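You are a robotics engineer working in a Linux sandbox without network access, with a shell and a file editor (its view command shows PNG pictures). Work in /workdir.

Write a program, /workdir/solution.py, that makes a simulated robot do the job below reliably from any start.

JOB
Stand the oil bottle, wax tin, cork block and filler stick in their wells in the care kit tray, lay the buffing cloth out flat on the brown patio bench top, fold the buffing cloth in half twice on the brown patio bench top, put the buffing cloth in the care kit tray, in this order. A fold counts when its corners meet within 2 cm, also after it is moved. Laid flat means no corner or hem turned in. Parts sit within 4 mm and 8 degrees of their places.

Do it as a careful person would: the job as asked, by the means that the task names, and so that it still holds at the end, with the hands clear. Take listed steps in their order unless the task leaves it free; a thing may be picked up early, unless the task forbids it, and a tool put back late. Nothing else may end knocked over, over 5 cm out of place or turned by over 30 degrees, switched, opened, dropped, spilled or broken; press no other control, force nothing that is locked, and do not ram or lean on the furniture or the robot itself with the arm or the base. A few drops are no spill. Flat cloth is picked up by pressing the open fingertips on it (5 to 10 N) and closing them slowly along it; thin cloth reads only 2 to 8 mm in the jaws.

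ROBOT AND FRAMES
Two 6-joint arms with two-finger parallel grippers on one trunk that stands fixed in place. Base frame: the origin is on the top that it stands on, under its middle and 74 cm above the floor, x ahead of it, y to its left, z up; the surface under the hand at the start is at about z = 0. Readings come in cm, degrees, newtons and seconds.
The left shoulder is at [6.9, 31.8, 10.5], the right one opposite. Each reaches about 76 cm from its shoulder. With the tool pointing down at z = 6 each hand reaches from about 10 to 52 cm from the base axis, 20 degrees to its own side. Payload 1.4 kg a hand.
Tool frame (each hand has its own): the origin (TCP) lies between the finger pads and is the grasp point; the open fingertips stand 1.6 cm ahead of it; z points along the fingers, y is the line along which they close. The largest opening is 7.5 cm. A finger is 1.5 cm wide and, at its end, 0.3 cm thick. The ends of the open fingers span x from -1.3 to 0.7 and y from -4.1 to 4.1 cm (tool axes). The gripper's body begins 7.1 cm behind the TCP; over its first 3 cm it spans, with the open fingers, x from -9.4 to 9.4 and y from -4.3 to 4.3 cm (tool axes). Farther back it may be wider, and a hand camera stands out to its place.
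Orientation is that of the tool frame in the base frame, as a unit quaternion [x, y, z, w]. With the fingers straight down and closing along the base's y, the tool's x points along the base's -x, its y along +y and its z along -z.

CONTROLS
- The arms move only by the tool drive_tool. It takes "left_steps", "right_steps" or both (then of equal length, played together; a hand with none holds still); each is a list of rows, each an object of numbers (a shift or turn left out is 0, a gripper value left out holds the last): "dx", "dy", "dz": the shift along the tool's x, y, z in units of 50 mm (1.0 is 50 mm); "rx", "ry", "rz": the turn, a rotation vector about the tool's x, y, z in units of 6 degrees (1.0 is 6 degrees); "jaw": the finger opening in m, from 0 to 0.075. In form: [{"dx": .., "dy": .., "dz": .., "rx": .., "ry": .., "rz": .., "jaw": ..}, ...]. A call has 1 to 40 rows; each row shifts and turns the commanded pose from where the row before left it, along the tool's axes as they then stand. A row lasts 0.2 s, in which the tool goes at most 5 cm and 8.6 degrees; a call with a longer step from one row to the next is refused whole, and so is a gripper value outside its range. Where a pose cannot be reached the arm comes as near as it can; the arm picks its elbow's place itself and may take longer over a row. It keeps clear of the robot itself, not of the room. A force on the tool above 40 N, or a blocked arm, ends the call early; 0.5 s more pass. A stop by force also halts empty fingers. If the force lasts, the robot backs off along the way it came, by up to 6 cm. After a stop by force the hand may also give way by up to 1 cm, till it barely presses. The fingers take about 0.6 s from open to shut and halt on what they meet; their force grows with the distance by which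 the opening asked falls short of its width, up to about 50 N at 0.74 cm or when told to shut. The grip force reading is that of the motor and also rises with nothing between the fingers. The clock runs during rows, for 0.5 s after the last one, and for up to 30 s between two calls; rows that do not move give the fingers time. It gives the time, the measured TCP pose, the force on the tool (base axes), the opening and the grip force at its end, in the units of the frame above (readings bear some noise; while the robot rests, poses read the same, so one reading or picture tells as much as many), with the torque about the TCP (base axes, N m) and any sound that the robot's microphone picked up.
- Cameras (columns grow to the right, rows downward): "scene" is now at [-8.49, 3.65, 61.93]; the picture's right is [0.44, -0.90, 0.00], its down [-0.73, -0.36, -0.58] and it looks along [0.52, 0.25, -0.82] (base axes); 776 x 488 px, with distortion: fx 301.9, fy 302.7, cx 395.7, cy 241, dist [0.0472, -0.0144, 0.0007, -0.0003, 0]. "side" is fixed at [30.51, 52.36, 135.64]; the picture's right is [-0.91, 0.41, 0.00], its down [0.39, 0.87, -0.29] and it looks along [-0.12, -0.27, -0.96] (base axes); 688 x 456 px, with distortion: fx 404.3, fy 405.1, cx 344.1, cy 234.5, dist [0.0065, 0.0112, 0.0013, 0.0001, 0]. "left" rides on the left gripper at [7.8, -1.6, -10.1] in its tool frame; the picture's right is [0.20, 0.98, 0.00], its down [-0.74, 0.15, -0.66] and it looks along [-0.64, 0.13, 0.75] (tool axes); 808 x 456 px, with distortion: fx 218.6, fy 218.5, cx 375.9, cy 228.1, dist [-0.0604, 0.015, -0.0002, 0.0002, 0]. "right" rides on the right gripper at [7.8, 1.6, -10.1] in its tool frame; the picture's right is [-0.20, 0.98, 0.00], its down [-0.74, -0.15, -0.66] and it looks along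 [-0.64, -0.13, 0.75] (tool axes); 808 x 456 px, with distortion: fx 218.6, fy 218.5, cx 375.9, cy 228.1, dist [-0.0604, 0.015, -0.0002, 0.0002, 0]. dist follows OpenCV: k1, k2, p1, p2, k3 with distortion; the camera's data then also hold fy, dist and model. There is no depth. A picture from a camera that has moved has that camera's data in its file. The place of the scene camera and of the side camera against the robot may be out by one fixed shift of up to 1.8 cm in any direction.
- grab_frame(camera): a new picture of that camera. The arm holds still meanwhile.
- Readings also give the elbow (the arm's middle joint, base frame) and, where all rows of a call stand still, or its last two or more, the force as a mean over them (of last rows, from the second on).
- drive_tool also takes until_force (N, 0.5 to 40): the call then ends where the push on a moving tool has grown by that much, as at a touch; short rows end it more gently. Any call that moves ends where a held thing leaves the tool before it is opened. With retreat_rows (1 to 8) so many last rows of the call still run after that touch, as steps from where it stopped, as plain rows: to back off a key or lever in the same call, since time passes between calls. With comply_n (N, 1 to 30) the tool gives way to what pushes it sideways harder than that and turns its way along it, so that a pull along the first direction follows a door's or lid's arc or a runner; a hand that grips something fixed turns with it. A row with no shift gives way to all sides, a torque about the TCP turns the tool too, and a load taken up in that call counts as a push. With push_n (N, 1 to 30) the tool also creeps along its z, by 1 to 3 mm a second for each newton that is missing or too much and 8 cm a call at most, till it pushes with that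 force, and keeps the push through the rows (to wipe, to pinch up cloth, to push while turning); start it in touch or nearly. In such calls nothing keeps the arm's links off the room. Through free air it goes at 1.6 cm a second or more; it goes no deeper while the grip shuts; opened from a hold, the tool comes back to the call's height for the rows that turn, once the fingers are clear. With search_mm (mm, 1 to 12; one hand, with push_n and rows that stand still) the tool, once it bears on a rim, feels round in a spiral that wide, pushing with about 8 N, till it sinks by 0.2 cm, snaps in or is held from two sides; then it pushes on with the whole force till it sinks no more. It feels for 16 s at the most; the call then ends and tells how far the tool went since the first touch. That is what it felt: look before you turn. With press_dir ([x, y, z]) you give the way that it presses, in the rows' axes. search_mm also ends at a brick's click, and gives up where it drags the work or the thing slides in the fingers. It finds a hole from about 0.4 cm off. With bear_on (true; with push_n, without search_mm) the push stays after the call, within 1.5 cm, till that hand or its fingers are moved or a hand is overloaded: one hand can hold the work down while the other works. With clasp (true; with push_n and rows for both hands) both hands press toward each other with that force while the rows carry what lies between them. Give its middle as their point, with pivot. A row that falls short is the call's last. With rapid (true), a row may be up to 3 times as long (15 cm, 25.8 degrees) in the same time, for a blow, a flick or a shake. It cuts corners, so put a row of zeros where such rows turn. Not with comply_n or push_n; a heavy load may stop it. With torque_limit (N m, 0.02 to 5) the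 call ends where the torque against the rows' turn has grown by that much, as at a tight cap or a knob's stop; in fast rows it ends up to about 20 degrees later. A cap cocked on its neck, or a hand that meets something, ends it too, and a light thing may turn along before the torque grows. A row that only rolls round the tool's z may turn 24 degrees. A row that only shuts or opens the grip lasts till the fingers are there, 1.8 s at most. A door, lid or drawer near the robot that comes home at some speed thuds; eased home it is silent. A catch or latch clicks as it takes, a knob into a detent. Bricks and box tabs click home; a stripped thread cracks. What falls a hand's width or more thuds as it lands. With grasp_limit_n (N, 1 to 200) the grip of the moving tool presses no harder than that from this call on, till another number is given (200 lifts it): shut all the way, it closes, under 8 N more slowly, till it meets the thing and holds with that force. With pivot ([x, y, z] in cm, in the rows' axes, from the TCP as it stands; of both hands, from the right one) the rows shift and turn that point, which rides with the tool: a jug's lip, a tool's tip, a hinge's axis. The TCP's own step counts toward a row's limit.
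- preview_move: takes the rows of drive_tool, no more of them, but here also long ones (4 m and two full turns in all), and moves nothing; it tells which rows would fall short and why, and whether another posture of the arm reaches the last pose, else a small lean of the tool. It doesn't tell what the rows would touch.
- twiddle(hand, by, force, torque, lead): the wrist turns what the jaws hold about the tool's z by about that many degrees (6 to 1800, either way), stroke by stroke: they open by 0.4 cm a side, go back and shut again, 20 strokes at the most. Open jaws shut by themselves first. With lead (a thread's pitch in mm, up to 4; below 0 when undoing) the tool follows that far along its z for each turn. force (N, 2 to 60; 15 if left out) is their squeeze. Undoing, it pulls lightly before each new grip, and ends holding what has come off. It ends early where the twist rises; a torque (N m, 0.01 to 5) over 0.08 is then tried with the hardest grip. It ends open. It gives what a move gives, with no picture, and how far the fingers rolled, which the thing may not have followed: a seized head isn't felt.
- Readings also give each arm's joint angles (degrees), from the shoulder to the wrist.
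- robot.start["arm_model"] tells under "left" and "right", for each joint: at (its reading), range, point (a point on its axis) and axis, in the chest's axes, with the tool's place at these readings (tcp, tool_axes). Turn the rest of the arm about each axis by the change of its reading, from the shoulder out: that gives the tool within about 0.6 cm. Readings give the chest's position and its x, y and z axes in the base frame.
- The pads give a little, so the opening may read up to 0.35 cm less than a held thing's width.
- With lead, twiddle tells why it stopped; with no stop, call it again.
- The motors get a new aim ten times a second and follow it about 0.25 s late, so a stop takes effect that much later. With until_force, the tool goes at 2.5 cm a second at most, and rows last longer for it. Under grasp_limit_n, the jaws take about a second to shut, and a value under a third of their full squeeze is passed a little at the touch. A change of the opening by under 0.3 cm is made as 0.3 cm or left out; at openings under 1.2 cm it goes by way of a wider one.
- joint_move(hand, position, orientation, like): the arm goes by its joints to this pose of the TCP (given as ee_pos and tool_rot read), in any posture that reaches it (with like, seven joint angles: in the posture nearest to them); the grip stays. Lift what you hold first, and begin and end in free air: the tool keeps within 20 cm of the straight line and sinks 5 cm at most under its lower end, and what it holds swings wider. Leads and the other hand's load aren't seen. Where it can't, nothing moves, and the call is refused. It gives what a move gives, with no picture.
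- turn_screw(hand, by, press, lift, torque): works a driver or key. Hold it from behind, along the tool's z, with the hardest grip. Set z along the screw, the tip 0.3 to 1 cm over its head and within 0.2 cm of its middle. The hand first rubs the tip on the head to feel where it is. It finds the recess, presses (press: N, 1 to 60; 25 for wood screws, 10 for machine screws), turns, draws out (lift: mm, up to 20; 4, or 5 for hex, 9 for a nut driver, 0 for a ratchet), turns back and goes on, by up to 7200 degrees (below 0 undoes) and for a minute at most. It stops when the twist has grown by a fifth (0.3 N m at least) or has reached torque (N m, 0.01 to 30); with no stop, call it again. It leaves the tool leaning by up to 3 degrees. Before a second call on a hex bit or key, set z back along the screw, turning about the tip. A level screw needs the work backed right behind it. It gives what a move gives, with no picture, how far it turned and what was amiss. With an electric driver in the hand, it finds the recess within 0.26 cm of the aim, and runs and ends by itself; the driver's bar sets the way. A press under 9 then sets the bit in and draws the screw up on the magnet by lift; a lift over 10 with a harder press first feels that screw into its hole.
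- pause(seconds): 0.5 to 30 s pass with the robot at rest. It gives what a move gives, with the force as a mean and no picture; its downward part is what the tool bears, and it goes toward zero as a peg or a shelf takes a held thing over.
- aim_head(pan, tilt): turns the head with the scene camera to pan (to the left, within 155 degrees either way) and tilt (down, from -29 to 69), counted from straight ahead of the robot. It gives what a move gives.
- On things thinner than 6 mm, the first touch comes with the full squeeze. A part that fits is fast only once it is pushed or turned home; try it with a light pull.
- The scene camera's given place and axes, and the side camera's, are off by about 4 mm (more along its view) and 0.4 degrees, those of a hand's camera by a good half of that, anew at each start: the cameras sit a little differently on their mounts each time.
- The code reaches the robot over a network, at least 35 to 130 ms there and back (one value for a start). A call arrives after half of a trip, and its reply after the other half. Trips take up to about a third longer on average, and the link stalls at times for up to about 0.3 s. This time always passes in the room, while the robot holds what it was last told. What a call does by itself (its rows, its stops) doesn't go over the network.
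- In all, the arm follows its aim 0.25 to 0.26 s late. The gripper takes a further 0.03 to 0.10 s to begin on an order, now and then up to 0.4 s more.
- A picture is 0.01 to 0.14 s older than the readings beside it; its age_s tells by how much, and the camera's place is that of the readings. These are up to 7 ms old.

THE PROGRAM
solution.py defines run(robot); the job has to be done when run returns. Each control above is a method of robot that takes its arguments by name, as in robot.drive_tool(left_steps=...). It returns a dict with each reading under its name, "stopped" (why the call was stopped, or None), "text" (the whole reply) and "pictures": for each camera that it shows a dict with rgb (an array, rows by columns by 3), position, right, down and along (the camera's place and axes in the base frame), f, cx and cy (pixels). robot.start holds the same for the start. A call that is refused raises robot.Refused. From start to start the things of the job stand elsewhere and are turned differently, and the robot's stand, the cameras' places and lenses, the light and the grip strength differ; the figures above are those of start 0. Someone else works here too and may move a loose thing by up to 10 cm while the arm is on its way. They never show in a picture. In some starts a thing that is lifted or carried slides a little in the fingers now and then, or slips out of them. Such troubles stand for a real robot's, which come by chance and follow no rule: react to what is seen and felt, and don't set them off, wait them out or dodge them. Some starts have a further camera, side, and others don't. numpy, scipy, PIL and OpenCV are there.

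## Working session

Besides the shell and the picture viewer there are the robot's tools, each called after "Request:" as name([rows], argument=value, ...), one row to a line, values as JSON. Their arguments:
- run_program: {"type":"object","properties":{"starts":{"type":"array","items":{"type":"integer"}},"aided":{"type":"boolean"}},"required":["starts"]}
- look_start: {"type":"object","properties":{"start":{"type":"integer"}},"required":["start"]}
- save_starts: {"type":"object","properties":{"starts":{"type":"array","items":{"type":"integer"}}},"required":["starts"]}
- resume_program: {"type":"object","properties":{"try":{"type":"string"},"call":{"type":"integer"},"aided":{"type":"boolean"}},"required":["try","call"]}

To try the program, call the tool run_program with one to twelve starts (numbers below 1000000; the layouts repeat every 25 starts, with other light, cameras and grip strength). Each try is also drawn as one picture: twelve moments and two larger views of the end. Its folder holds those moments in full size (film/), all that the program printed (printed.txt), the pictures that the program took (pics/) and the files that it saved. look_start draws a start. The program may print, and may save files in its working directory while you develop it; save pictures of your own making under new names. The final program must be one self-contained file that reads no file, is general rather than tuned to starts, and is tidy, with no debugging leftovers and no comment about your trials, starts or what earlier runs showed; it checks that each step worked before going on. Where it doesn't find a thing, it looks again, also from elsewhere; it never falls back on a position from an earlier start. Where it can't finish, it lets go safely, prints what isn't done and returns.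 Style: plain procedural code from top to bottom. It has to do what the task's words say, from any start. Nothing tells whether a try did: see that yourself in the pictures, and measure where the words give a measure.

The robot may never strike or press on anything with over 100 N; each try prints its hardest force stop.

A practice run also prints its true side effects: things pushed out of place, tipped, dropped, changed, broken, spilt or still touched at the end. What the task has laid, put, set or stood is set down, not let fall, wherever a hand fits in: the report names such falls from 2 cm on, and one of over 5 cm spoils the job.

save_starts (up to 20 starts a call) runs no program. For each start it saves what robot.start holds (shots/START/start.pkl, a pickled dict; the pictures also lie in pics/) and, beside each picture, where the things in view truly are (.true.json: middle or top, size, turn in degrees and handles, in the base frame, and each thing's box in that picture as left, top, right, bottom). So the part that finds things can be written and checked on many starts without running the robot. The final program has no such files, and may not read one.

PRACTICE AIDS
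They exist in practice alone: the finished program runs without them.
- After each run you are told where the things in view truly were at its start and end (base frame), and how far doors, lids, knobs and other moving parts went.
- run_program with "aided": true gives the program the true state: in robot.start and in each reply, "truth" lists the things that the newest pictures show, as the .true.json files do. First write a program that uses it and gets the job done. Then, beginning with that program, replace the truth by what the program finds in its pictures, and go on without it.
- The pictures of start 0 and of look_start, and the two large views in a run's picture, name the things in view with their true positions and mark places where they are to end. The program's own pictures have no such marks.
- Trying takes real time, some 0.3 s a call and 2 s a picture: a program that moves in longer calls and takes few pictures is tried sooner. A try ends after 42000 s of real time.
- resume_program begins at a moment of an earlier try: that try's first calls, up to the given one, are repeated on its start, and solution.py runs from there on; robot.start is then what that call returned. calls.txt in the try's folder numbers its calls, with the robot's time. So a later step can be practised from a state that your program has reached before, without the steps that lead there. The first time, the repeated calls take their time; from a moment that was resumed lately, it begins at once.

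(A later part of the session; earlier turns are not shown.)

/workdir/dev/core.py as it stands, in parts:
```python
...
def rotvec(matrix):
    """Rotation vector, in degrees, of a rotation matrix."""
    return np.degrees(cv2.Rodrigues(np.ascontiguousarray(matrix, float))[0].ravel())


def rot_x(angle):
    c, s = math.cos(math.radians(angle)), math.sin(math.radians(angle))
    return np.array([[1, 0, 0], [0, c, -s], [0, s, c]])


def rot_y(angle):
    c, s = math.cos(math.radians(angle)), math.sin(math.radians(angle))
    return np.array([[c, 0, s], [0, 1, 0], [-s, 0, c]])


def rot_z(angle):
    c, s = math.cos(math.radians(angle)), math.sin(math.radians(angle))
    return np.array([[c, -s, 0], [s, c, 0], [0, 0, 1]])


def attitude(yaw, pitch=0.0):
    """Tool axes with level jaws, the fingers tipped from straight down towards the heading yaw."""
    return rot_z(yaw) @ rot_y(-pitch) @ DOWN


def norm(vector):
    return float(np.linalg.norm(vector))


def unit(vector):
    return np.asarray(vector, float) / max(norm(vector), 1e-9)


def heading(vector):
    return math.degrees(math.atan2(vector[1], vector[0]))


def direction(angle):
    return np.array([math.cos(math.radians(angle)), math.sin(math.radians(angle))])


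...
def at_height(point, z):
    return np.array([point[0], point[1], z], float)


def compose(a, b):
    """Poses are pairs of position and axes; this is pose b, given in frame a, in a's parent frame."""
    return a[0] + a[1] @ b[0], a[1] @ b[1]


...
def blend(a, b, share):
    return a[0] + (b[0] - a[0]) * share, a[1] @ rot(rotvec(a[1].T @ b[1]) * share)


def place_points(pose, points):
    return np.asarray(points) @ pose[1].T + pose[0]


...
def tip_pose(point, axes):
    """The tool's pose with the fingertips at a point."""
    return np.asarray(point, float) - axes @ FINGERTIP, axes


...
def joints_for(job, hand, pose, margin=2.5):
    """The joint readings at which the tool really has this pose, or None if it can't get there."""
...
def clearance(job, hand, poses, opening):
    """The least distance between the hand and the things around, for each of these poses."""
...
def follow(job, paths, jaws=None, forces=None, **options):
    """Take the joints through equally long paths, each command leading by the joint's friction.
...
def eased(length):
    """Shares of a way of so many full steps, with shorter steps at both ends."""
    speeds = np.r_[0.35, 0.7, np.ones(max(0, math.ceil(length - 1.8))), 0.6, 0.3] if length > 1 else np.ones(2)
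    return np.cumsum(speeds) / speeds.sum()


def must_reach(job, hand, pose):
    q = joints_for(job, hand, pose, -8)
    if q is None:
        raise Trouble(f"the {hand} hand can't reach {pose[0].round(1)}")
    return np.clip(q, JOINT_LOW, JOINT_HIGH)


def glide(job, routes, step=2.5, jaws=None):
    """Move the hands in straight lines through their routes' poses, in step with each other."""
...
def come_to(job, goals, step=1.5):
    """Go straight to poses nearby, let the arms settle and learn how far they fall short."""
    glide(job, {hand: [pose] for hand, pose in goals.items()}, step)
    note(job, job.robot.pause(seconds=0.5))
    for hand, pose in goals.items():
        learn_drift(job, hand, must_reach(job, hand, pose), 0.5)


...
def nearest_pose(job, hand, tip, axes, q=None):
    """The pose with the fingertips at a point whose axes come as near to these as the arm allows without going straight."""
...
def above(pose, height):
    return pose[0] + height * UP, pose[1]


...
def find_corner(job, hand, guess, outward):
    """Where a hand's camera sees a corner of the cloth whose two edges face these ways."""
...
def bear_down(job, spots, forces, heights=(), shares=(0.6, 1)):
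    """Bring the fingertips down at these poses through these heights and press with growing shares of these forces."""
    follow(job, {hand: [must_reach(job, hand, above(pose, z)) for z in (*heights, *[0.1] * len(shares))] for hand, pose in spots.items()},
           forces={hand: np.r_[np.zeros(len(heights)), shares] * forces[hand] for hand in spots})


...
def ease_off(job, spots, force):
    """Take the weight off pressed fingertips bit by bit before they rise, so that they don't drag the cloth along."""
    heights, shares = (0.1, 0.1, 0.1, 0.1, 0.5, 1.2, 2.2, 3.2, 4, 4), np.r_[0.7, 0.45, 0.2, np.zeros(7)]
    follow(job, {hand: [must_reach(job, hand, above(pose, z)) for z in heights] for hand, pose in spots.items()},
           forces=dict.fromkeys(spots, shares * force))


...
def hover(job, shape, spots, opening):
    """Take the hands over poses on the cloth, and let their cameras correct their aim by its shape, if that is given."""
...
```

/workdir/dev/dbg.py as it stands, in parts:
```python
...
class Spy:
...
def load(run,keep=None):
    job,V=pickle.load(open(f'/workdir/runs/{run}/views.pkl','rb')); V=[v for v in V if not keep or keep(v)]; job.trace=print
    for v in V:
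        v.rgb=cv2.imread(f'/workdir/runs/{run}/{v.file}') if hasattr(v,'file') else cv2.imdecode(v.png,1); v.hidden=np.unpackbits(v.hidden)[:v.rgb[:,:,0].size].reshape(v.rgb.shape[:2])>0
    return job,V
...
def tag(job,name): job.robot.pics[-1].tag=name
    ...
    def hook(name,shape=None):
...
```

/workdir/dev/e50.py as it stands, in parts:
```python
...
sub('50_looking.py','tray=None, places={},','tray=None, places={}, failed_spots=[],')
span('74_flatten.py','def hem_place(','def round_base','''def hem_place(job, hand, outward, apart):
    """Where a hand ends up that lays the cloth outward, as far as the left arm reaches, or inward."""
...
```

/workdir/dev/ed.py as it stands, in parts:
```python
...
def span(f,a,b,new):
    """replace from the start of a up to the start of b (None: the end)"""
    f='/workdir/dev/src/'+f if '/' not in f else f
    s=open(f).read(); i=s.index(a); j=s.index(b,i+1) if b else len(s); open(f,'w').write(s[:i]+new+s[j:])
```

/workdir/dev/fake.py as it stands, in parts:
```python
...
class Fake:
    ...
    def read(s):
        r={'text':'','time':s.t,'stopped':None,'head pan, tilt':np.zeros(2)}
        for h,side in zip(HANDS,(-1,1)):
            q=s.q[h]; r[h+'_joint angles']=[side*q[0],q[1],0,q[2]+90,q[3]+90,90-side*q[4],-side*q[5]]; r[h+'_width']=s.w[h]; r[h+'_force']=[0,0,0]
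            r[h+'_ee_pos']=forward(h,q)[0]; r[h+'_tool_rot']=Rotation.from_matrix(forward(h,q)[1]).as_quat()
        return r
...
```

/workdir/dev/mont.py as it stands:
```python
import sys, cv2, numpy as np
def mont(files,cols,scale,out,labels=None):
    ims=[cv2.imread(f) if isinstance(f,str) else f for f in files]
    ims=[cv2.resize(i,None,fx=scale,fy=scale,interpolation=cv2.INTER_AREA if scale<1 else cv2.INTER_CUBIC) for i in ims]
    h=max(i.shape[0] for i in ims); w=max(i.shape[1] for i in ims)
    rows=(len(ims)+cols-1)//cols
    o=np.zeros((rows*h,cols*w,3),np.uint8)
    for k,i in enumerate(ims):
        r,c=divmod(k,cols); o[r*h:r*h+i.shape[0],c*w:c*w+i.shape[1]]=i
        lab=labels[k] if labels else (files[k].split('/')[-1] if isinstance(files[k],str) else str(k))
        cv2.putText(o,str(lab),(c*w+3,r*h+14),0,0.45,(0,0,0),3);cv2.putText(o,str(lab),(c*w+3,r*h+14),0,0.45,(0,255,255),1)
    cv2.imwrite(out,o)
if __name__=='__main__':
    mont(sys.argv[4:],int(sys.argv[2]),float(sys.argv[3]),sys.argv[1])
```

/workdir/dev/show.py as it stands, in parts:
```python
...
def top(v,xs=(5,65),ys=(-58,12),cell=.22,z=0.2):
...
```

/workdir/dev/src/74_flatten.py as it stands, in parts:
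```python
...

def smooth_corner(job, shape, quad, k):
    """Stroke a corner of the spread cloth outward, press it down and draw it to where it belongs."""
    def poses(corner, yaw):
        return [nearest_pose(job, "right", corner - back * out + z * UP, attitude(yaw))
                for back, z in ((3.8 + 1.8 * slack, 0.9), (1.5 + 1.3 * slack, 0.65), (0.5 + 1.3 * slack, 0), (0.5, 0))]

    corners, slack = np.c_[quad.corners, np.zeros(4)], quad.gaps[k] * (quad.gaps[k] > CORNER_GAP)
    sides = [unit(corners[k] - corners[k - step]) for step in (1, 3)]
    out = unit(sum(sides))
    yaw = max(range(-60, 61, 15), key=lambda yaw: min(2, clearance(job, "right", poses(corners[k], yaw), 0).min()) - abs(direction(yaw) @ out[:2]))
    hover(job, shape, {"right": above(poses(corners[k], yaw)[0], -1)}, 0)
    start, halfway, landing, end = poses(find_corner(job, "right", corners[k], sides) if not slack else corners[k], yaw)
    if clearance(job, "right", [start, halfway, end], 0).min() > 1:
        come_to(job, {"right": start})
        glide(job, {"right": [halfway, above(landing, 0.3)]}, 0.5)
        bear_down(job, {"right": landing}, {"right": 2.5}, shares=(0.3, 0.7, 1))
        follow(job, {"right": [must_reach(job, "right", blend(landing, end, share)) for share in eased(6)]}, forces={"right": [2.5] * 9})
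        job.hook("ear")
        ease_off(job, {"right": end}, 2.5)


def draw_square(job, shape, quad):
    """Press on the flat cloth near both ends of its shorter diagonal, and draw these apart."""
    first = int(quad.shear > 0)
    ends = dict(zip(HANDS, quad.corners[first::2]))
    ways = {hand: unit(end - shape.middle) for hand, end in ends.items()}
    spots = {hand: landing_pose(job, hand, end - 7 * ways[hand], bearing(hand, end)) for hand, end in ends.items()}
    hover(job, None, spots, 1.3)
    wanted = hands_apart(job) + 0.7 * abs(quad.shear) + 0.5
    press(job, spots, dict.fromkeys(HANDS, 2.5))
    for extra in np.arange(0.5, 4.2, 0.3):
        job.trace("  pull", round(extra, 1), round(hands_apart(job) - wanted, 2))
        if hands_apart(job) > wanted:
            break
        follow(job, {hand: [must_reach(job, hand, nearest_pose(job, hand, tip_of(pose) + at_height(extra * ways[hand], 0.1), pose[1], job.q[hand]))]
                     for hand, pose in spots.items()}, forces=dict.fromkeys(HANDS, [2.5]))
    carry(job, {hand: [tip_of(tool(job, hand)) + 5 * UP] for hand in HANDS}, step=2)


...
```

View /workdir/dev/m1.png

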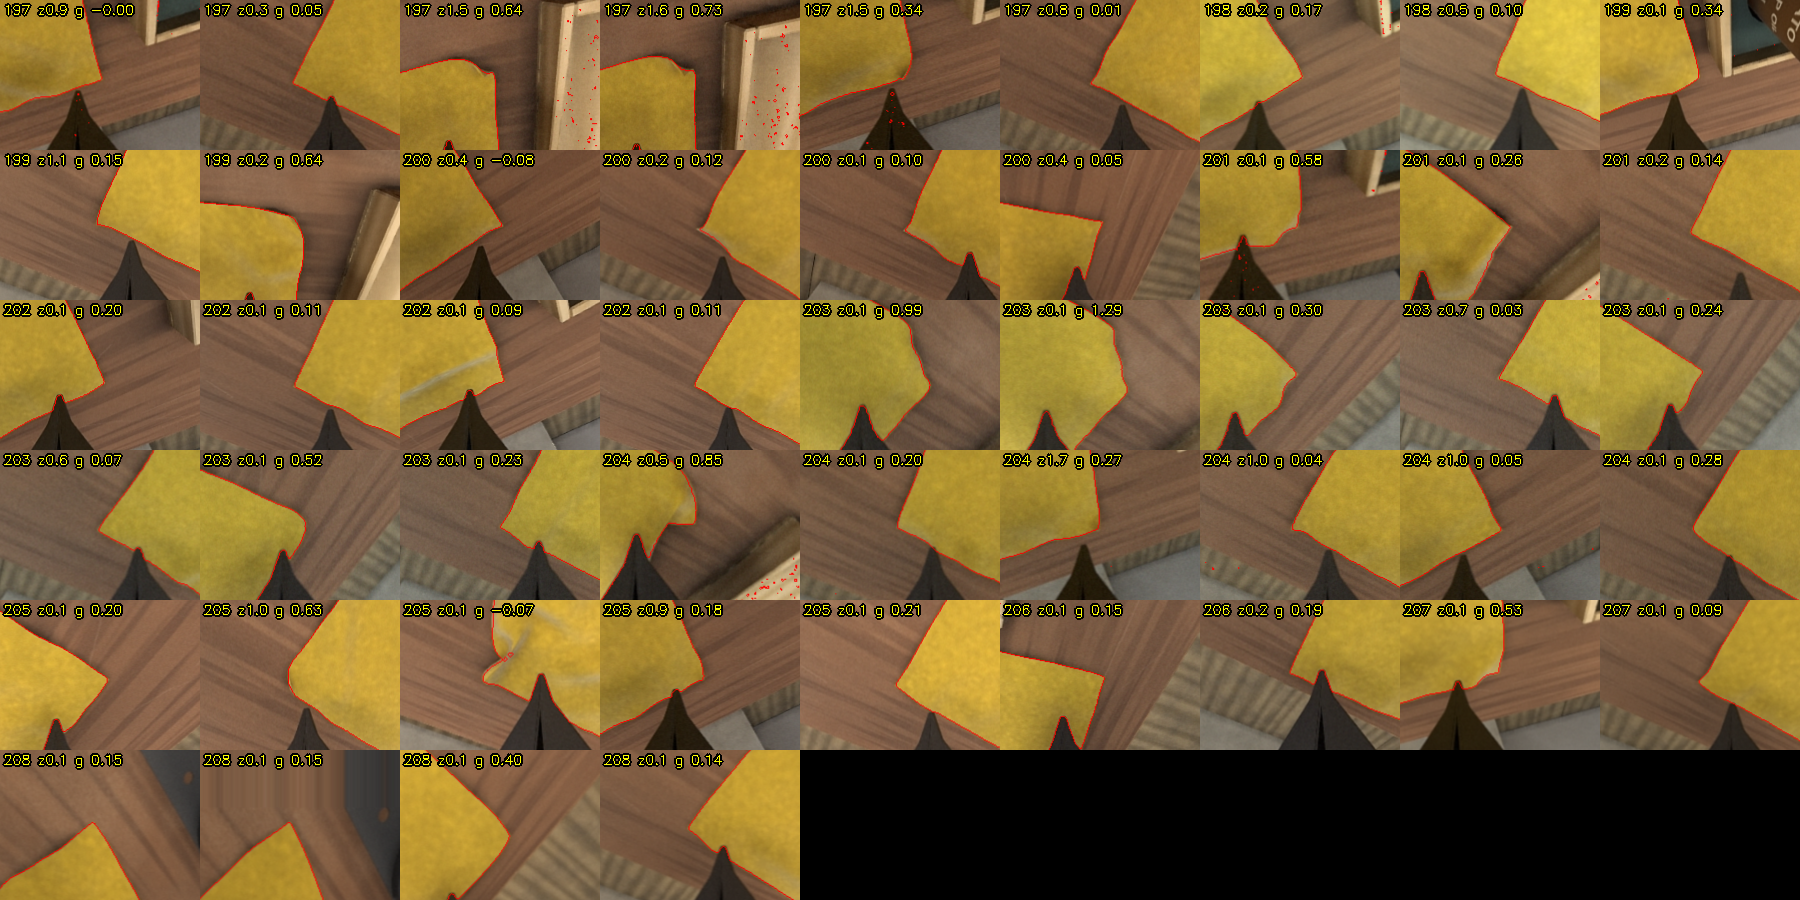

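```bash
cd /workdir/dev && cat > rc.py <<'EOF'
from show import *
for d in sorted(sum([glob.glob(f'/workdir/runs/{r}_*') for r in sys.argv[1].split(',')],[])):
    job,V0=pickle.load(open(d+'/views.pkl','rb'))
    def lim(pitch,z,yaw=-91):
        ys=[y for y in np.arange(-20,-36,-.25) if joints_for(job,'left',above(tip_pose((32,y,0),attitude(yaw,pitch)),z),-8) is not None]
        return min(ys,default=0)
    print(d[-3:],job.errors['left'][:9].round(1),[[float(lim(p,z)) for z in (0,4)] for p in (38,44,50)])
EOF
python3 rc.py 207,216; grep "^@.* fold " -A1 ../runs/216_start203/log.txt | cut -c1-200 | head -0; grep -B3 -A3 "no free way\|would meet" ../runs/216_start207/log.txt ../runs/216_start199/log.txt | cut -c22-200 | head -60; grep -B8 -A3 "passed its" ../runs/216_start203/log.txt | cut -c1-250 | head -30
```

```text
185 [ 0.4  0.3 -1.3  5.2  0.5  1.8  1.6 -0.3 -1. ] [[-28.25, -26.75], [-31.0, -29.75], [-33.75, -32.5]]
186 [-0.4  0.4 -2.2  0.6 -2.2  1.3  0.2  0.8 -1. ] [[-26.25, -24.75], [-29.0, -27.75], [-31.75, -30.75]]
187 [-0.1  0.4 -4.3  3.5 -1.7  2.3 -0.8  1.  -2.1] [[-25.25, -23.5], [-28.0, -26.5], [-30.75, -29.5]]
188 [-0.3  0.4 -1.9  3.7  0.7  2.6  1.6  0.7 -0.8] [[-27.25, -25.75], [-30.0, -28.75], [-32.75, -31.5]]
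189 [ 0.5  0.6 -3.5  3.9 -0.5 -0.2  1.   0.3 -1.1] [[-27.25, -25.75], [-30.0, -28.75], [-32.75, -31.5]]
190 [ 0.7  0.3 -2.   3.8  0.5 -0.9  1.  -0.4 -0.8] [[-28.0, -26.5], [-30.75, -29.5], [-33.5, -32.5]]
191 [ 0.5  0.8 -2.7  2.1 -2.3 -1.1  0.4  0.4 -0.8] [[-27.0, -25.5], [-29.75, -28.5], [-32.5, -31.25]]
192 [ 0.   0.1 -1.3  3.   0.1 -0.2  1.   0.  -0.9] [[-27.5, -26.25], [-30.5, -29.0], [-33.0, -32.0]]
193 [ 0.5  0.   1.1  1.2  0.1 -2.1  1.8 -1.1  0.3] [[-29.5, -28.0], [-32.25, -31.0], [-34.75, -33.75]]
194 [ 0.5  0.6 -0.6  2.4  0.3  0.5  1.1 -0.5 -0.2] [[-28.25, -27.0], [-31.0, -29.75], [-33.75, -32.75]]
195 [ 0.2  0.4 -1.6  3.5  0.3  3.3  1.   0.4 -0.7] [[-27.25, -25.75], [-30.0, -28.75], [-32.75, -31.5]]
196 [ 1.1  0.4 -4.   1.5 -0.2 -1.1 -0.8 -0.4 -1.1] [[-27.0, -25.5], [-29.75, -28.25], [-32.5, -31.25]]
197 [ 0.5  0.7 -3.9  1.3  0.7 -0.5 -0.5 -0.3 -1.2] [[-27.0, -25.5], [-29.75, -28.5], [-32.5, -31.25]]
198 [ 0.1  0.3 -0.4  2.3  0.3  2.   1.1  0.4 -0.3] [[-27.5, -26.0], [-30.25, -29.0], [-32.75, -31.75]]
199 [-0.3  0.4 -3.9  0.9  0.1  3.7 -0.8  0.8 -1.5] [[-25.5, -24.0], [-28.5, -27.0], [-31.25, -30.0]]
200 [ 1.   0.5 -3.4  1.  -0.5 -0.9 -0.9 -0.2 -1.1] [[-26.75, -25.25], [-29.5, -28.25], [-32.25, -31.0]]
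201 [ 1.   0.9 -4.2  0.6 -0.3 -0.4 -0.9 -0.6 -1. ] [[-27.25, -25.75], [-30.0, -28.75], [-32.75, -31.5]]
202 [ 1.2  0.5 -2.5  1.6  0.6 -3.9 -0.1 -0.6 -0.8] [[-27.75, -26.25], [-30.5, -29.25], [-33.25, -32.0]]
203 [ 0.6  0.3 -1.8  2.1 -1.6  8.3  0.5  0.8 -0.7] [[-26.5, -25.0], [-29.25, -28.0], [-32.0, -31.0]]
204 [ 0.3 -0.2 -1.4  3.8 -0.2 -1.9  1.3 -0.1 -0.9] [[-28.0, -26.5], [-30.75, -29.5], [-33.25, -32.25]]
205 [ 1.5 -0.  -1.1  2.8  0.1 -4.   0.8 -1.  -0.6] [[-28.5, -27.25], [-31.25, -30.0], [-34.0, -33.0]]
206 [ 0.4  0.1  0.4  3.9 -0.3 -1.7  2.3 -0.2 -0.3] [[-28.75, -27.25], [-31.5, -30.25], [-34.0, -33.0]]
207 [ 0.1  0.4 -0.3  1.9 -1.5 -0.8  1.6  1.2 -0.2] [[-27.0, -25.5], [-29.75, -28.5], [-32.25, -31.25]]
208 [ 0.5  0.3 -0.9  3.7 -0.2  1.8  1.7 -0.1 -0.7] [[-28.0, -26.75], [-31.0, -29.5], [-33.5, -32.5]]
log.txt-@12 turned call 371 t 841 open 0.88 cover 0.94 sides [32.2 34.7 33.5 35.1] gaps [0.1 1.  0.1 1. ] shear -1.1 pairs [28.6 33.  33.6 34.5 44.5 47.1] w [0.0, 0.0]
log.txt-   C [[56.6, -15.1, 0.6], [33.5, 1.8, 0.1], [13.6, -26.4, 0.3], [41.8, -44.6, 0.1]]
log.txt-lay [[34.0, 2.0], [14.0, -26.0]] -35 False
log.txt:TROUBLE there is no free way for the hand
log.txt-@13 flat call 376 t 853 open 0.88 cover 0.94 sides [32.2 34.7 33.4 35.1] gaps [0.1 1.  0.1 0.9] shear -1.1
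log.txt-   C [[56.6, -15.1, 0.6], [33.5, 1.8, 0.1], [13.6, -26.4, 0.3], [41.8, -44.6, 0.1]]
log.txt-hold 23.7
log.txt-lay [[35.0, 2.0], [14.0, -26.0]] -36 False
log.txt:TROUBLE there is no free way for the hand
log.txt-@14 flat call 377 t 853 open 0.88 cover 0.94 sides [32.1 34.7 33.5 35.1] gaps [0.1 1.  0.1 1. ] shear -1.2
log.txt-   C [[56.6, -15.1, 0.6], [33.5, 1.8, 0.1], [13.6, -26.4, 0.3], [41.8, -44.6, 0.1]]
log.txt-hold 15.7
log.txt-lay [[35.0, 2.0], [14.0, -26.0]] -36 False
log.txt:TROUBLE there is no free way for the hand
log.txt-@15 flat call 378 t 853 open 0.88 cover 0.94 sides [32.1 34.7 33.5 35.1] gaps [0.1 1.  0.1 1. ] shear -1.1
log.txt-   C [[56.6, -15.1, 0.6], [33.5, 1.8, 0.1], [13.6, -26.4, 0.3], [41.8, -44.6, 0.1]]
log.txt-hold 10.2

log.txt-   C [[17.7, -25.2, 1.9], [21.5, 1.7, 0.1], [54.1, 2.6, 0.6], [44.5, -6.8, 0.5]]
log.txt-hold 26.6
log.txt-lay [[21.0, 2.0], [54.0, 2.0]] 91 True
log.txt:TROUBLE the arms would meet
log.txt-@6 flat call 291 t 599 open 0.64 cover 0.68
log.txt-   C [[17.7, -25.2, 1.9], [21.5, 1.7, 0.1], [54.1, 2.6, 0.6], [44.5, -6.8, 0.5]]
log.txt-hold 18.6

log.txt-STOPPED drive_tool stopped in row 7 (right hand): the held thing left the tool; the commanded pose is now the measured one
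log.txt-  pinch left [23.2 -0.8] yaw 46 tilt 24 off [0.  0.1 0.3] w 0.29
log.txt-  pinch right [51.2  1.2] yaw -269 tilt 32 off [-0.1 -0.   0.1] w 0.27
log.txt:TROUBLE the arms would meet
log.txt-@7 flat call 311 t 650 open 0.65 cover 0.68
log.txt-   C [[17.2, -24.1, 1.3], [21.9, 1.6, 0.1], [53.9, 3.2, 0.4], [44.4, -5.9, 0.4]]
log.txt-hold 4.8
hold 24.2
lay [[50.0, 1.0], [37.0, -29.0]] -23 False
aim left [0.77 0.3  0.  ] [-1.09  0.12  0.32  0.09] 48 0.4
aim right [0.28 0.28 0.  ] [ 0.15  0.6  -0.26 -0.38] 67 0.3
  press {'left': 7.0, 'right': 7.0} (array([-0.2, -0.1,  0.1]), [-3.4, 2.3, 9.3]) (array([ 0.1, -0.1, -0.2]), [1.2, 1.4, 8.4])
  pinch left [50.  -1.6] yaw -23 tilt 24 off [0.1 0.1 0.2] w 0.19
  pinch right [ 39.  -26.4] yaw -23 tilt 0 off [ 0.  -0.  -0.2] w 0.22
apart 28.3 [(0, 0), (0, 0)]
STOPPED drive_tool stopped in row 2 (left hand): the force on the tool passed its limit at 48 N (the readings are from after the stop); the commanded pose is now the measured one
TROUBLE stopped in row 2 (left hand): the force on the tool passed its limit at 48 N (the readings are from after the stop); the commanded pose is now the measured one
@3 flat call 222 t 431 open 0.53 cover 0.56
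   C [[46.6, -40.7, 0.1], [19.0, -34.1, 0.5], [20.4, -0.4, 0.1], [23.2, -24.3, 0.1]]
hold 31.0
```

```bash
cd /workdir/dev && cat src/20_hand.py; sed -n 1,115p src/50_looking.py
```

```text
# --------------------------------------------------------------------------- the hand's shape


def box_corners(xs, ys, zs):
    return np.array([(x, y, z) for x in xs for y in ys for z in zs], float)


def finger_corners(side, opening):
    """The corners of a finger in the tool's frame: four at its tip, then four at its root."""
    inner = side * opening / 2
    return np.r_[box_corners((-1.2, 0.6), (inner, inner + side * 0.35), (1.6,)),
                 box_corners((-6.2, 1.8), (inner, inner + side * 2.1), (-6.6,))]


def hide_hand(view, mount, opening):
    """Mark the pixels that show the camera's own gripper."""
    body = box_corners((-9.4, 1.2), (-6.0, 6.0), (-7.1, -9.0))
    mask = np.zeros(view.hidden.shape, np.uint8)
    for corners in (finger_corners(1, opening), finger_corners(-1, opening), body):
        cv2.fillConvexPoly(mask, cv2.convexHull(project(view, corners, mount).astype(np.int32)), 1)
    view.hidden = cv2.dilate(mask, np.ones((17, 17))) > 0
    view.hidden[int(project(view, body, mount)[:, 1].min()) + 40:] = True


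def hand_points(job, hand, opening):
    """Points all over the fingers, what they hold, the gripper's body and its camera, in the tool's frame."""
    points = [job.load[hand], box_corners(np.linspace(-9.4, 1.2, 7), np.linspace(-4.8, 4.8, 7), (-7.1, -10.0, -13.0)),
              box_corners((-8.0, -4.4, -0.8), (-3.5, 0.0, 3.5), (-16.0, -19.0)),
              job.mount[hand][0] + box_corners(*[(-1.7, 0.0, 1.7)] * 3)]
    for side in (-1, 1):
        tip, root = finger_corners(side, opening).reshape(2, 4, 3)
        for share in np.linspace(0, 1, 8):
            level = tip + (root - tip) * share
            points += [level, (level[:2] + level[2:]) / 2]
    return np.concatenate(points)


def distance_to(thing, points):
    """How far points are from a thing: a cylinder or a box, with its pose at the middle of its foot."""
    local = (points - thing.pose[0]) @ thing.pose[1]
    if len(thing.size) == 1:
        beyond = np.stack([np.linalg.norm(local[..., :2], axis=-1) - thing.size[0],
                           np.abs(local[..., 2] - thing.height / 2) - thing.height / 2], -1)
    else:
        beyond = np.abs(local) - (*thing.size, thing.height)
    return np.linalg.norm(np.maximum(beyond, 0), axis=-1) + np.minimum(beyond.max(-1), 0)


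def obstacles(job):
    """The camera's pole, the arms' feet, the tray's walls and the parts as far as they are known, these with a berth."""
    things = [SimpleNamespace(pose=(at_height(centre, 0), np.eye(3)), size=(radius,), height=height) for centre, radius, height in (
        ((0, 0), 2.5, 70.0), ((0, 0), 5.0, 14.0), (ARM_BASE["left"], 7.4, 17.0), (ARM_BASE["right"], 7.4, 17.0))]
    things += [SimpleNamespace(pose=compose(job.tray, (at_height(centre, 0), np.eye(3))), size=half, height=TRAY_HEIGHT)
               for centre, half in TRAY_WALLS if job.tray]
    return things + [SimpleNamespace(pose=job.places[part.name], size=np.add(part.size, 0.4), height=part.height + 0.5)
                     for part in PARTS if part.name in job.places]


def wrist_motor(q, pose):
    """The middle of the motor that stands out from the wrist."""
    return place_points(pose, -TOOL_OFFSET) + rot_z(q[0]) @ rot_y(sum(q[1:4])) @ (5.6, 0, -0.9)


def clearance(job, hand, poses, opening):
    """The least distance between the hand and the things around, for each of these poses."""
    points = hand_points(job, hand, opening)
    may_touch = (points[:, 2] > -3) & (np.arange(len(points)) >= len(job.load[hand]))
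    points = np.array([place_points(pose, points) for pose in poses])
    joints = [inverse(hand, pose) for pose in poses]
    motors = np.array([pose[0] + 30 * UP if q is None else wrist_motor(q, pose) for q, pose in zip(joints, poses)])
    return np.min([points[:, ~may_touch, 2].min(1)] + [np.minimum(distance_to(thing, points).min(1), distance_to(thing, motors) - 3.4)
                                                       for thing in obstacles(job)], axis=0)


def arm_gap(job, q):
    """The room between the two arms at these joint angles, each taken as a string of balls."""
    radii, clouds = np.r_[[5.0] * 7, 7.0, 6.5, 5.5, [4.5] * 3, 3.7, 4.2, 4.2, 4.0, 3.7, 2.6, 2.2], []
    for hand in HANDS:
        elbow, wrist, pose = chain(hand, q[hand])
        gripper = [(-4.4, 0, -16.6), (-4.4, 0, -12.1), (-4.4, 0, -8.1), (-2, 0, -4.1), (0, 0, 0), job.mount[hand][0]]
        clouds.append(np.r_[np.linspace(ARM_BASE[hand] + SHOULDER_OUT * rot_z(q[hand][0])[:, 0], elbow, 7),
                            np.linspace(elbow, wrist, 7)[1:], [wrist_motor(q[hand], pose)], place_points(pose, gripper)])
    return (np.linalg.norm(clouds[0][:, None] - clouds[1], axis=-1) - radii[:, None] - radii).min()
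# --------------------------------------------------------------------------- looking and calibrating


def look(job, camera):
    """A new picture, with its camera's pose corrected by the calibration."""
    view = make_view(job.robot.grab_frame(camera=camera)["pictures"][camera])
    if camera in HANDS:
        q = inverse(camera, compose(view.given, invert(job.mount[camera])))
        view.q = job.q[camera] = job.q[camera] if q is None else q
        view.pose = camera_pose(job, camera, view.q)
        hide_hand(view, job.mount[camera], width(job, camera))
    else:
        view.pose = view.given[0] + job.scene_error[:3], view.given[1] @ rot(job.scene_error[3:])
    return view


def look_towards(job, point):
    """A picture of the scene camera with the head turned to a point."""
    offset = at_height(point, 0) - job.head
    aim = np.array([heading(offset), min(65.0, math.degrees(math.atan2(-offset[2], norm(offset[:2]))))])
    if norm(aim - job.reading["head pan, tilt"]) > 4:
        note(job, job.robot.aim_head(pan=float(aim[0]), tilt=float(aim[1])))
    return look(job, "scene")


def calibrate_scene(job, view):
    """Correct the scene camera's pose by a view of it that has been fitted to the tray."""
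    job.scene_error = np.r_[view.pose[0] - view.given[0], rotvec(view.given[1].T @ view.pose[1])]


def calibrate_arm(job, hand, match=None):
    """Fit the arm's errors to all its camera's sightings of the tray, this match being the newest."""
    if match:
        keep = slice(None, None, 1 + len(match.points) // 70)
        lens = SimpleNamespace(focal=match.view.focal, centre=match.view.centre, dist=match.view.dist)
        job.sightings[hand].append((lens, match.view.q, place_points(job.tray, match.points[keep]),
                                    match.pixels[keep], match.across[keep]))
    home = np.array([0.0, 26.0, -16.0, -10.0, 0.0, 0.0])

    def misfit(errors):
        drift = true_pose(job, hand, home, errors)[0] - forward(hand, home)[0]
        return np.concatenate([errors / ERROR_SPREAD, drift / job.drift_spread] + [
            ((project(lens, points, camera_pose(job, hand, q, errors)) - pixels) * across).sum(1) / 1.2
            for lens, q, points, pixels, across in job.sightings[hand]])

    job.errors[hand] = least_squares(misfit, job.errors[hand], loss="soft_l1", f_scale=2, max_nfev=12).x
    return true_pose(job, hand, home)[0] - forward(hand, home)[0]


def sight_tray(job, hand):
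    """Take a picture with a hand's camera and, if it shows the tray well, learn from it."""
    view = look(job, hand)
    expected = view.pose
    if not job.sightings[hand]:
        aim_at_rack(view, job.tray, 45, range(-9, 10, 3))
    match = fit_to_tray(view, job.tray)
    if match and len(match.points) > 150:
        calibrate_arm(job, hand, match)
    else:
        view.pose, match = expected, None
    return view, match


def calibrate(job):
    """Find the tray, and learn from views of it how far the arms' and cameras' readings are out."""
    for point in ((38, 8), (35, -25), (30, 40), (38, 8)):
        view = look_towards(job, point)
        job.tray = spot_tray(view)
        if job.tray:
            break
    else:
        raise Trouble("the tray isn't in sight")
    for hand in HANDS:
        for offset, pitch, side, roll in CALIBRATION_VIEWS[hand]:
            point = job.tray[0] + offset
            pose = point, rot_z(bearing(hand, point)) @ rot_y(-pitch) @ rot_x(side) @ rot_z(roll) @ DOWN
            if reachable(job, hand, pose):
                travel(job, {hand: pose})
                note(job, job.robot.pause(seconds=0.5))
                sight_tray(job, hand)
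        park(job, [hand])
        if len(job.sightings[hand]) < 3:
            raise Trouble(f"the {hand} hand's camera doesn't find the tray")
        if hand == "left":
            shift = at_height(calibrate_arm(job, hand), 0)
            job.tray, job.drift_spread = (job.tray[0] - shift, job.tray[1]), 0.25
            job.sightings[hand] = [(lens, q, points - shift, *rest) for lens, q, points, *rest in job.sightings[hand]]
            job.errors[hand][6:9] -= shift
            view.pose = view.pose[0] - shift, view.pose[1]
            fit_to_tray(view, job.tray, (0.4, 0.5), (4, 3, 2))
            calibrate_scene(job, view)


def begin(robot):
    """The job's state, as the start gives it."""
    start = robot.start
    job = SimpleNamespace(
        robot=robot, q={}, command={hand: read_pose(start, hand) for hand in HANDS}, tray=None, places={}, failed_spots=[],
        head=np.array(start["pictures"]["scene"]["position"], float), scene_error=np.zeros(6), drift_spread=3.0,
        errors={hand: np.zeros(15) for hand in HANDS}, sightings={hand: [] for hand in HANDS},
        aim=dict.fromkeys(HANDS, np.zeros(3)), on_cloth=False, berth=BERTH, next_hem=-90, undone=["the whole job"],
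        load=dict.fromkeys(HANDS, np.zeros((0, 3))),
        mount={hand: compose(invert(read_pose(start, hand)), given_pose(start["pictures"][hand])) for hand in HANDS})
    note(job, start)
    return job


def rise_clear(job):
    """Take both hands straight up, then to their rests."""
    routes = {}
    for hand in HANDS:
        position, axes = tool(job, hand)
        routes[hand] = [within_reach(job, hand, (position + rise * UP, axes)) for rise in (2, 5, 8, 12)]
    glide(job, routes)
    follow(job, joint_paths(job, {hand: [rest_pose(job, hand)] for hand in HANDS}))
```

```bash
cd /workdir/dev && python3 - <<'EOF'
import re
L=open('/workdir/runs/216_start203/calls.txt').read().splitlines()
for l in L[200:224]: print(l[:200])
EOF
grep -c "passed its" ../runs/2{03,07,16}_*/log.txt | grep -v ":0"; grep -h -B2 "STOPPED.*passed its\|STOPPED.*block" ../runs/2{03,07,16}_*/log.txt | cut -c1-150
```

```text
201 382.4 s grab_frame
202 389.7 s drive_tool
203 390.8 s pause
204 390.9 s grab_frame
205 391.1 s grab_frame
206 392.8 s drive_tool
207 393.9 s pause
208 396.1 s drive_tool
209 401.6 s drive_tool
210 402.6 s drive_tool
211 405.6 s drive_tool
212 407.9 s drive_tool
213 412.2 s drive_tool
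214 413.3 s drive_tool
215 414.4 s drive_tool
216 419.6 s drive_tool
217 421.5 s drive_tool
218 422.4 s drive_tool
219 423.5 s drive_tool
220 425.3 s drive_tool
221 430.9 s drive_tool
222 431.1 s grab_frame
223 438.2 s drive_tool
224 439.3 s pause
../runs/203_start178/log.txt:2
../runs/216_start203/log.txt:2
  pinch left [ 39.4 -23. ] yaw -59 tilt 40 off [ 0.4 -0.1  0.7] w 0.19
apart 32.2 [(-90, -90), (0, 0)]
STOPPED drive_tool stopped in row 2 (left hand): the force on the tool passed its limit at 44 N (the readings are from after the stop); the commanded 
--
  pinch right [ 39.  -26.4] yaw -23 tilt 0 off [ 0.  -0.  -0.2] w 0.22
apart 28.3 [(0, 0), (0, 0)]
STOPPED drive_tool stopped in row 2 (left hand): the force on the tool passed its limit at 48 N (the readings are from after the stop); the commanded 
```

```bash
cd /workdir/dev && cat > en.py <<'EOF'
from show import *
ims=[];lab=[]
for d in sorted(sum([glob.glob(f'/workdir/runs/{r}*') for r in sys.argv[1].split(',')],[])):
    run=d.split('/')[-1]; job,V=load(run,lambda v:v.tag.startswith('stow'))
    if not V: continue
    v=V[-1]; x,y,_=job.tray[0]
    ims.append(top(v,(x-19,x+11),(y-15,y+15),.1,1.)[:300,:300]); lab.append(run[9:])
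mont(ims,6,1,'m1.png',lab)
EOF
python3 en.py 216
```

```text
(no output)
```

View /workdir/dev/m1.png

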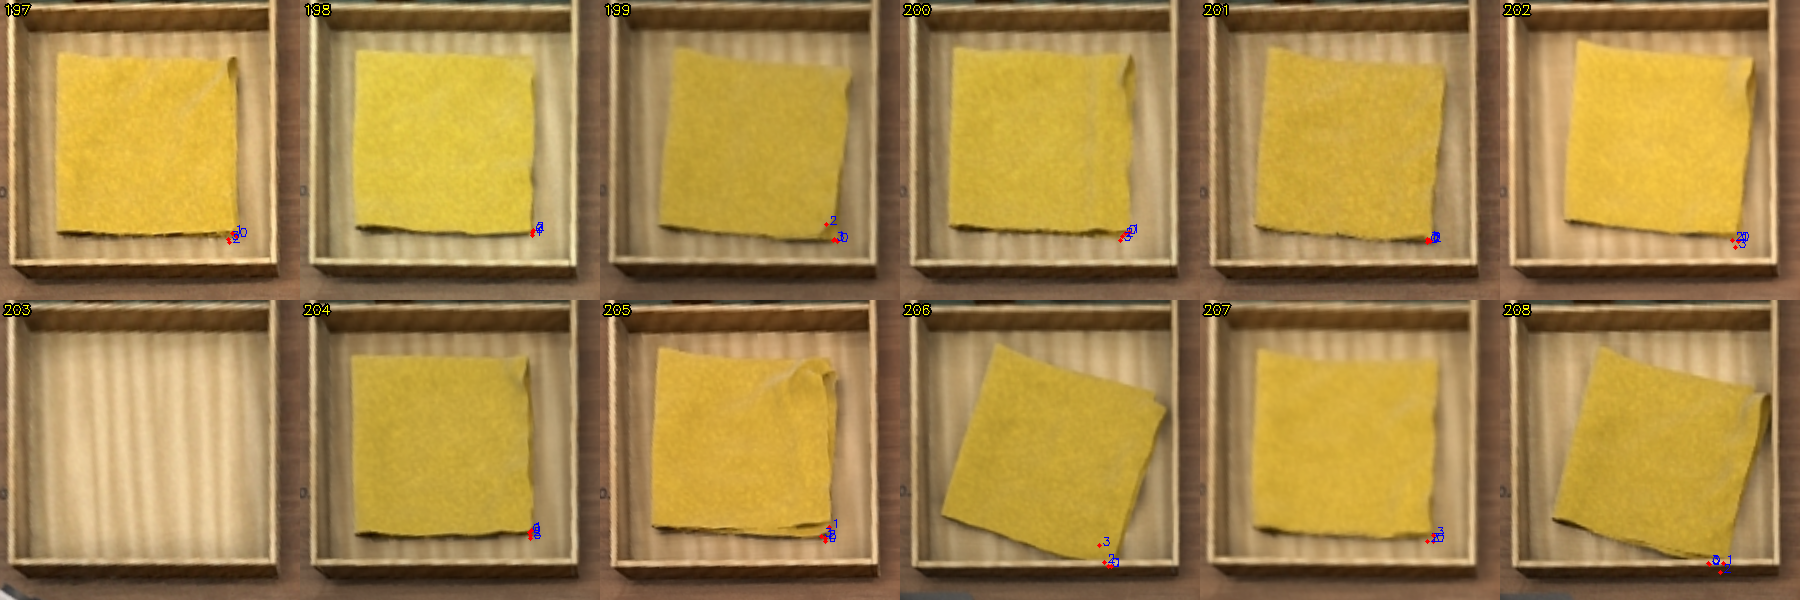

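```bash
cd /workdir/dev && cat > t217.py <<'EOF'
from show import *
for run in ('216_start206','216_start208','216_start197','216_start203'):
    job,V0=pickle.load(open(f'/workdir/runs/{run}/views.pkl','rb'))
    bay=compose(job.tray, (at_height(BAY_CENTRE, 0), np.eye(3))); print(run,bay[0].round(1),heading(bay[1][:,0]))
    for L,yaw,dx in ((0,0,0),(17.6,0,0),(17.6,6,.7),(17.6,10,.7),(12,0,.7),(12,5,.7),(8,0,.7),(24,16,.5),(30,24,0)):
        lane=.7-FOLD_GRIP+dx; out=[]
        for tilt,route in ((45,[(lane,-15.8,9.5),(lane,-10.8,10)]),(35,[(lane,-6.8,9),(lane,-1.8,6.5),(lane,4.5,3),(lane,6,1.8),(lane,8,4.5),(lane,8,9)])):
            axes=bay[1]@rot_z(yaw)@rot_x(-tilt)@rot_y(L)@DOWN
            for p in place_points(bay,route):
                pose=nearest_pose(job,'left',p,axes); w=pose[0]-pose[1]@TOOL_OFFSET
                out.append('%.1f/%.0f/%.0f'%(clearance(job,'left',[pose],2.2)[0],norm(rotvec(pose[1]@axes.T)),norm((w-ARM_BASE['left'])[:2])))
        print('  ',L,yaw,dx,*out)
        if bay[0][0]>26: break
EOF
python3 t217.py
```

```text
216_start206 [23.6 11.8  0. ] 0.2731126046030785
   0 0 0 5.3/0/28 5.9/0/24 7.5/0/23 5.7/0/21 1.4/10/22 0.9/12/22 -1.2/5/20 0.1/0/18
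   17.6 0 0 5.1/0/33 5.5/0/30 7.1/0/28 6.0/0/26 1.3/0/24 0.2/0/24 0.9/0/24 2.3/0/24
   17.6 6 0.7 5.1/0/32 5.6/0/29 7.2/0/28 6.1/0/25 1.1/0/24 0.6/0/23 1.2/0/23 2.4/0/23
   17.6 10 0.7 5.0/0/31 5.6/0/27 7.3/0/27 6.6/0/24 1.3/0/23 0.6/0/23 0.9/0/23 2.3/0/23
   12 0 0.7 5.2/0/32 5.6/0/28 7.2/0/27 6.5/0/25 2.0/0/23 1.2/0/23 0.6/0/23 1.7/0/23
   12 5 0.7 5.1/0/30 5.7/0/27 7.3/0/26 6.8/0/24 1.8/0/22 1.0/2/23 0.1/0/22 1.6/0/22
   8 0 0.7 5.2/0/31 5.7/0/27 7.3/0/26 6.3/0/24 1.5/1/22 1.1/3/22 -0.3/0/21 1.1/0/21
   24 16 0.5 4.9/0/31 5.5/0/27 7.0/0/27 5.8/0/25 0.9/0/23 0.0/0/23 1.1/0/23 2.9/0/23
   30 24 0 4.8/0/30 5.5/0/26 7.2/0/26 4.5/0/24 0.5/0/23 -0.1/1/23 0.7/0/23 3.2/0/23
216_start208 [24.  11.6  0. ] 0.4512983350527429
   0 0 0 5.3/0/28 5.9/0/25 7.5/0/24 6.1/0/21 1.7/9/22 1.2/11/22 -0.9/4/20 0.2/0/19
   17.6 0 0 5.1/0/33 5.5/0/30 7.1/0/29 6.0/0/26 1.3/0/24 0.2/0/24 1.4/0/24 2.5/0/24
   17.6 6 0.7 5.1/0/32 5.6/0/29 7.2/0/28 6.1/0/26 1.1/0/24 0.6/0/24 1.6/0/23 2.7/0/23
   17.6 10 0.7 5.0/0/31 5.6/0/28 7.3/0/27 6.6/0/25 1.3/0/23 0.6/0/23 1.3/0/23 2.6/0/23
   12 0 0.7 5.2/0/32 5.6/0/29 7.2/0/28 6.5/0/25 2.0/0/23 1.2/0/23 1.1/0/23 1.9/0/23
   12 5 0.7 5.1/0/31 5.7/0/27 7.3/0/27 7.0/0/24 2.0/0/22 1.0/1/22 0.6/0/22 1.8/0/22
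   8 0 0.7 5.2/0/31 5.7/0/28 7.3/0/27 6.8/0/24 1.8/0/22 1.3/2/22 0.2/0/22 1.3/0/22
   24 16 0.5 4.9/0/31 5.5/0/28 6.9/0/27 5.8/0/25 0.9/0/23 0.0/0/23 1.1/0/23 3.2/0/23
   30 24 0 4.8/0/30 5.5/0/27 7.1/0/26 4.5/0/24 0.5/0/23 -0.1/0/23 0.7/0/23 3.5/0/23
216_start197 [28.9 16.8  0. ] 0.273140656340623
   0 0 0 5.3/0/29 5.9/0/26 7.5/0/25 4.8/0/24 2.4/0/24 1.6/0/24 2.1/0/24 2.4/0/24
216_start203 [28.9 21.9  0. ] -0.023177824754742647
   0 0 0 5.3/0/26 5.9/0/24 5.6/0/24 2.7/0/24 2.4/0/25 1.6/0/25 2.1/0/26 3.5/0/26
```

```bash
cd /workdir/dev && cat ed.py && python3 - <<'EOF'
from ed import *
span('74_flatten.py','def smooth_corner','def draw_square','''def smooth_corner(job, shape, quad, k, tolerance):
    """Look closely at a corner of the spread cloth; if need be, stroke it outward, press it down and draw it to where it belongs.

    Gives whether it is seen to lie open in the end.
    """
    def poses(corner, yaw):
        return [nearest_pose(job, "right", corner - back * out + z * UP, attitude(yaw))
                for back, z in ((3.8 + 1.8 * slack, 0.9), (1.5 + 1.3 * slack, 0.65), (0.5 + 1.3 * slack, 0), (0.5, 0))]

    corners, slack = np.c_[quad.corners, np.zeros(4)], quad.gaps[k] * (quad.gaps[k] > CORNER_GAP)
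    sides = [unit(corners[k] - corners[k - step]) for step in (1, 3)]
    out = unit(sum(sides))
    yaw = max(range(-60, 61, 15), key=lambda yaw: min(2, *clearance(job, "right", poses(corners[k], yaw), 0)) - abs(direction(yaw) @ out[:2]))
    # From the robot's side it doesn't show whether a far corner stands up.
    for suspect in (slack or out[0] > 0, False, None):
        hover(job, shape, {"right": above(poses(corners[k], yaw)[0], -1)}, 0)
        sharp = missing_tip(job, corners[k], out) < tolerance
        if sharp and not suspect or suspect is None:
            break
        start, halfway, landing, end = poses(corners[k] if slack else find_corner(job, "right", corners[k], sides), yaw)
        if clearance(job, "right", [start, halfway, end], 0).min() < 1:
            break
        come_to(job, {"right": start})
        glide(job, {"right": [halfway, above(landing, 0.3)]}, 0.5)
        bear_down(job, {"right": landing}, {"right": 2.5}, shares=(0.3, 0.7, 1))
        follow(job, {"right": [must_reach(job, "right", blend(landing, end, share)) for share in eased(6)]}, forces={"right": [2.5] * 9})
        job.hook("ear")
        ease_off(job, {"right": end}, 2.5)
    return sharp


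''')
EOF
grep -n "def span" -A6 ed.py
```

```text
"""edit helpers"""
def sub(f,a,b):
    f='/workdir/dev/src/'+f if '/' not in f else f
    s=open(f).read(); assert s.count(a)>=1,(f,a); open(f,'w').write(s.replace(a,b))
def span(f,a,b,new):
    """replace from the start of a up to the start of b (None: the end)"""
    f='/workdir/dev/src/'+f if '/' not in f else f
    s=open(f).read(); i=s.index(a); j=s.index(b,i+1) if b else len(s); open(f,'w').write(s[:i]+new+s[j:])
5:def span(f,a,b,new):
6-    """replace from the start of a up to the start of b (None: the end)"""
7-    f='/workdir/dev/src/'+f if '/' not in f else f
8-    s=open(f).read(); i=s.index(a); j=s.index(b,i+1) if b else len(s); open(f,'w').write(s[:i]+new+s[j:])
```

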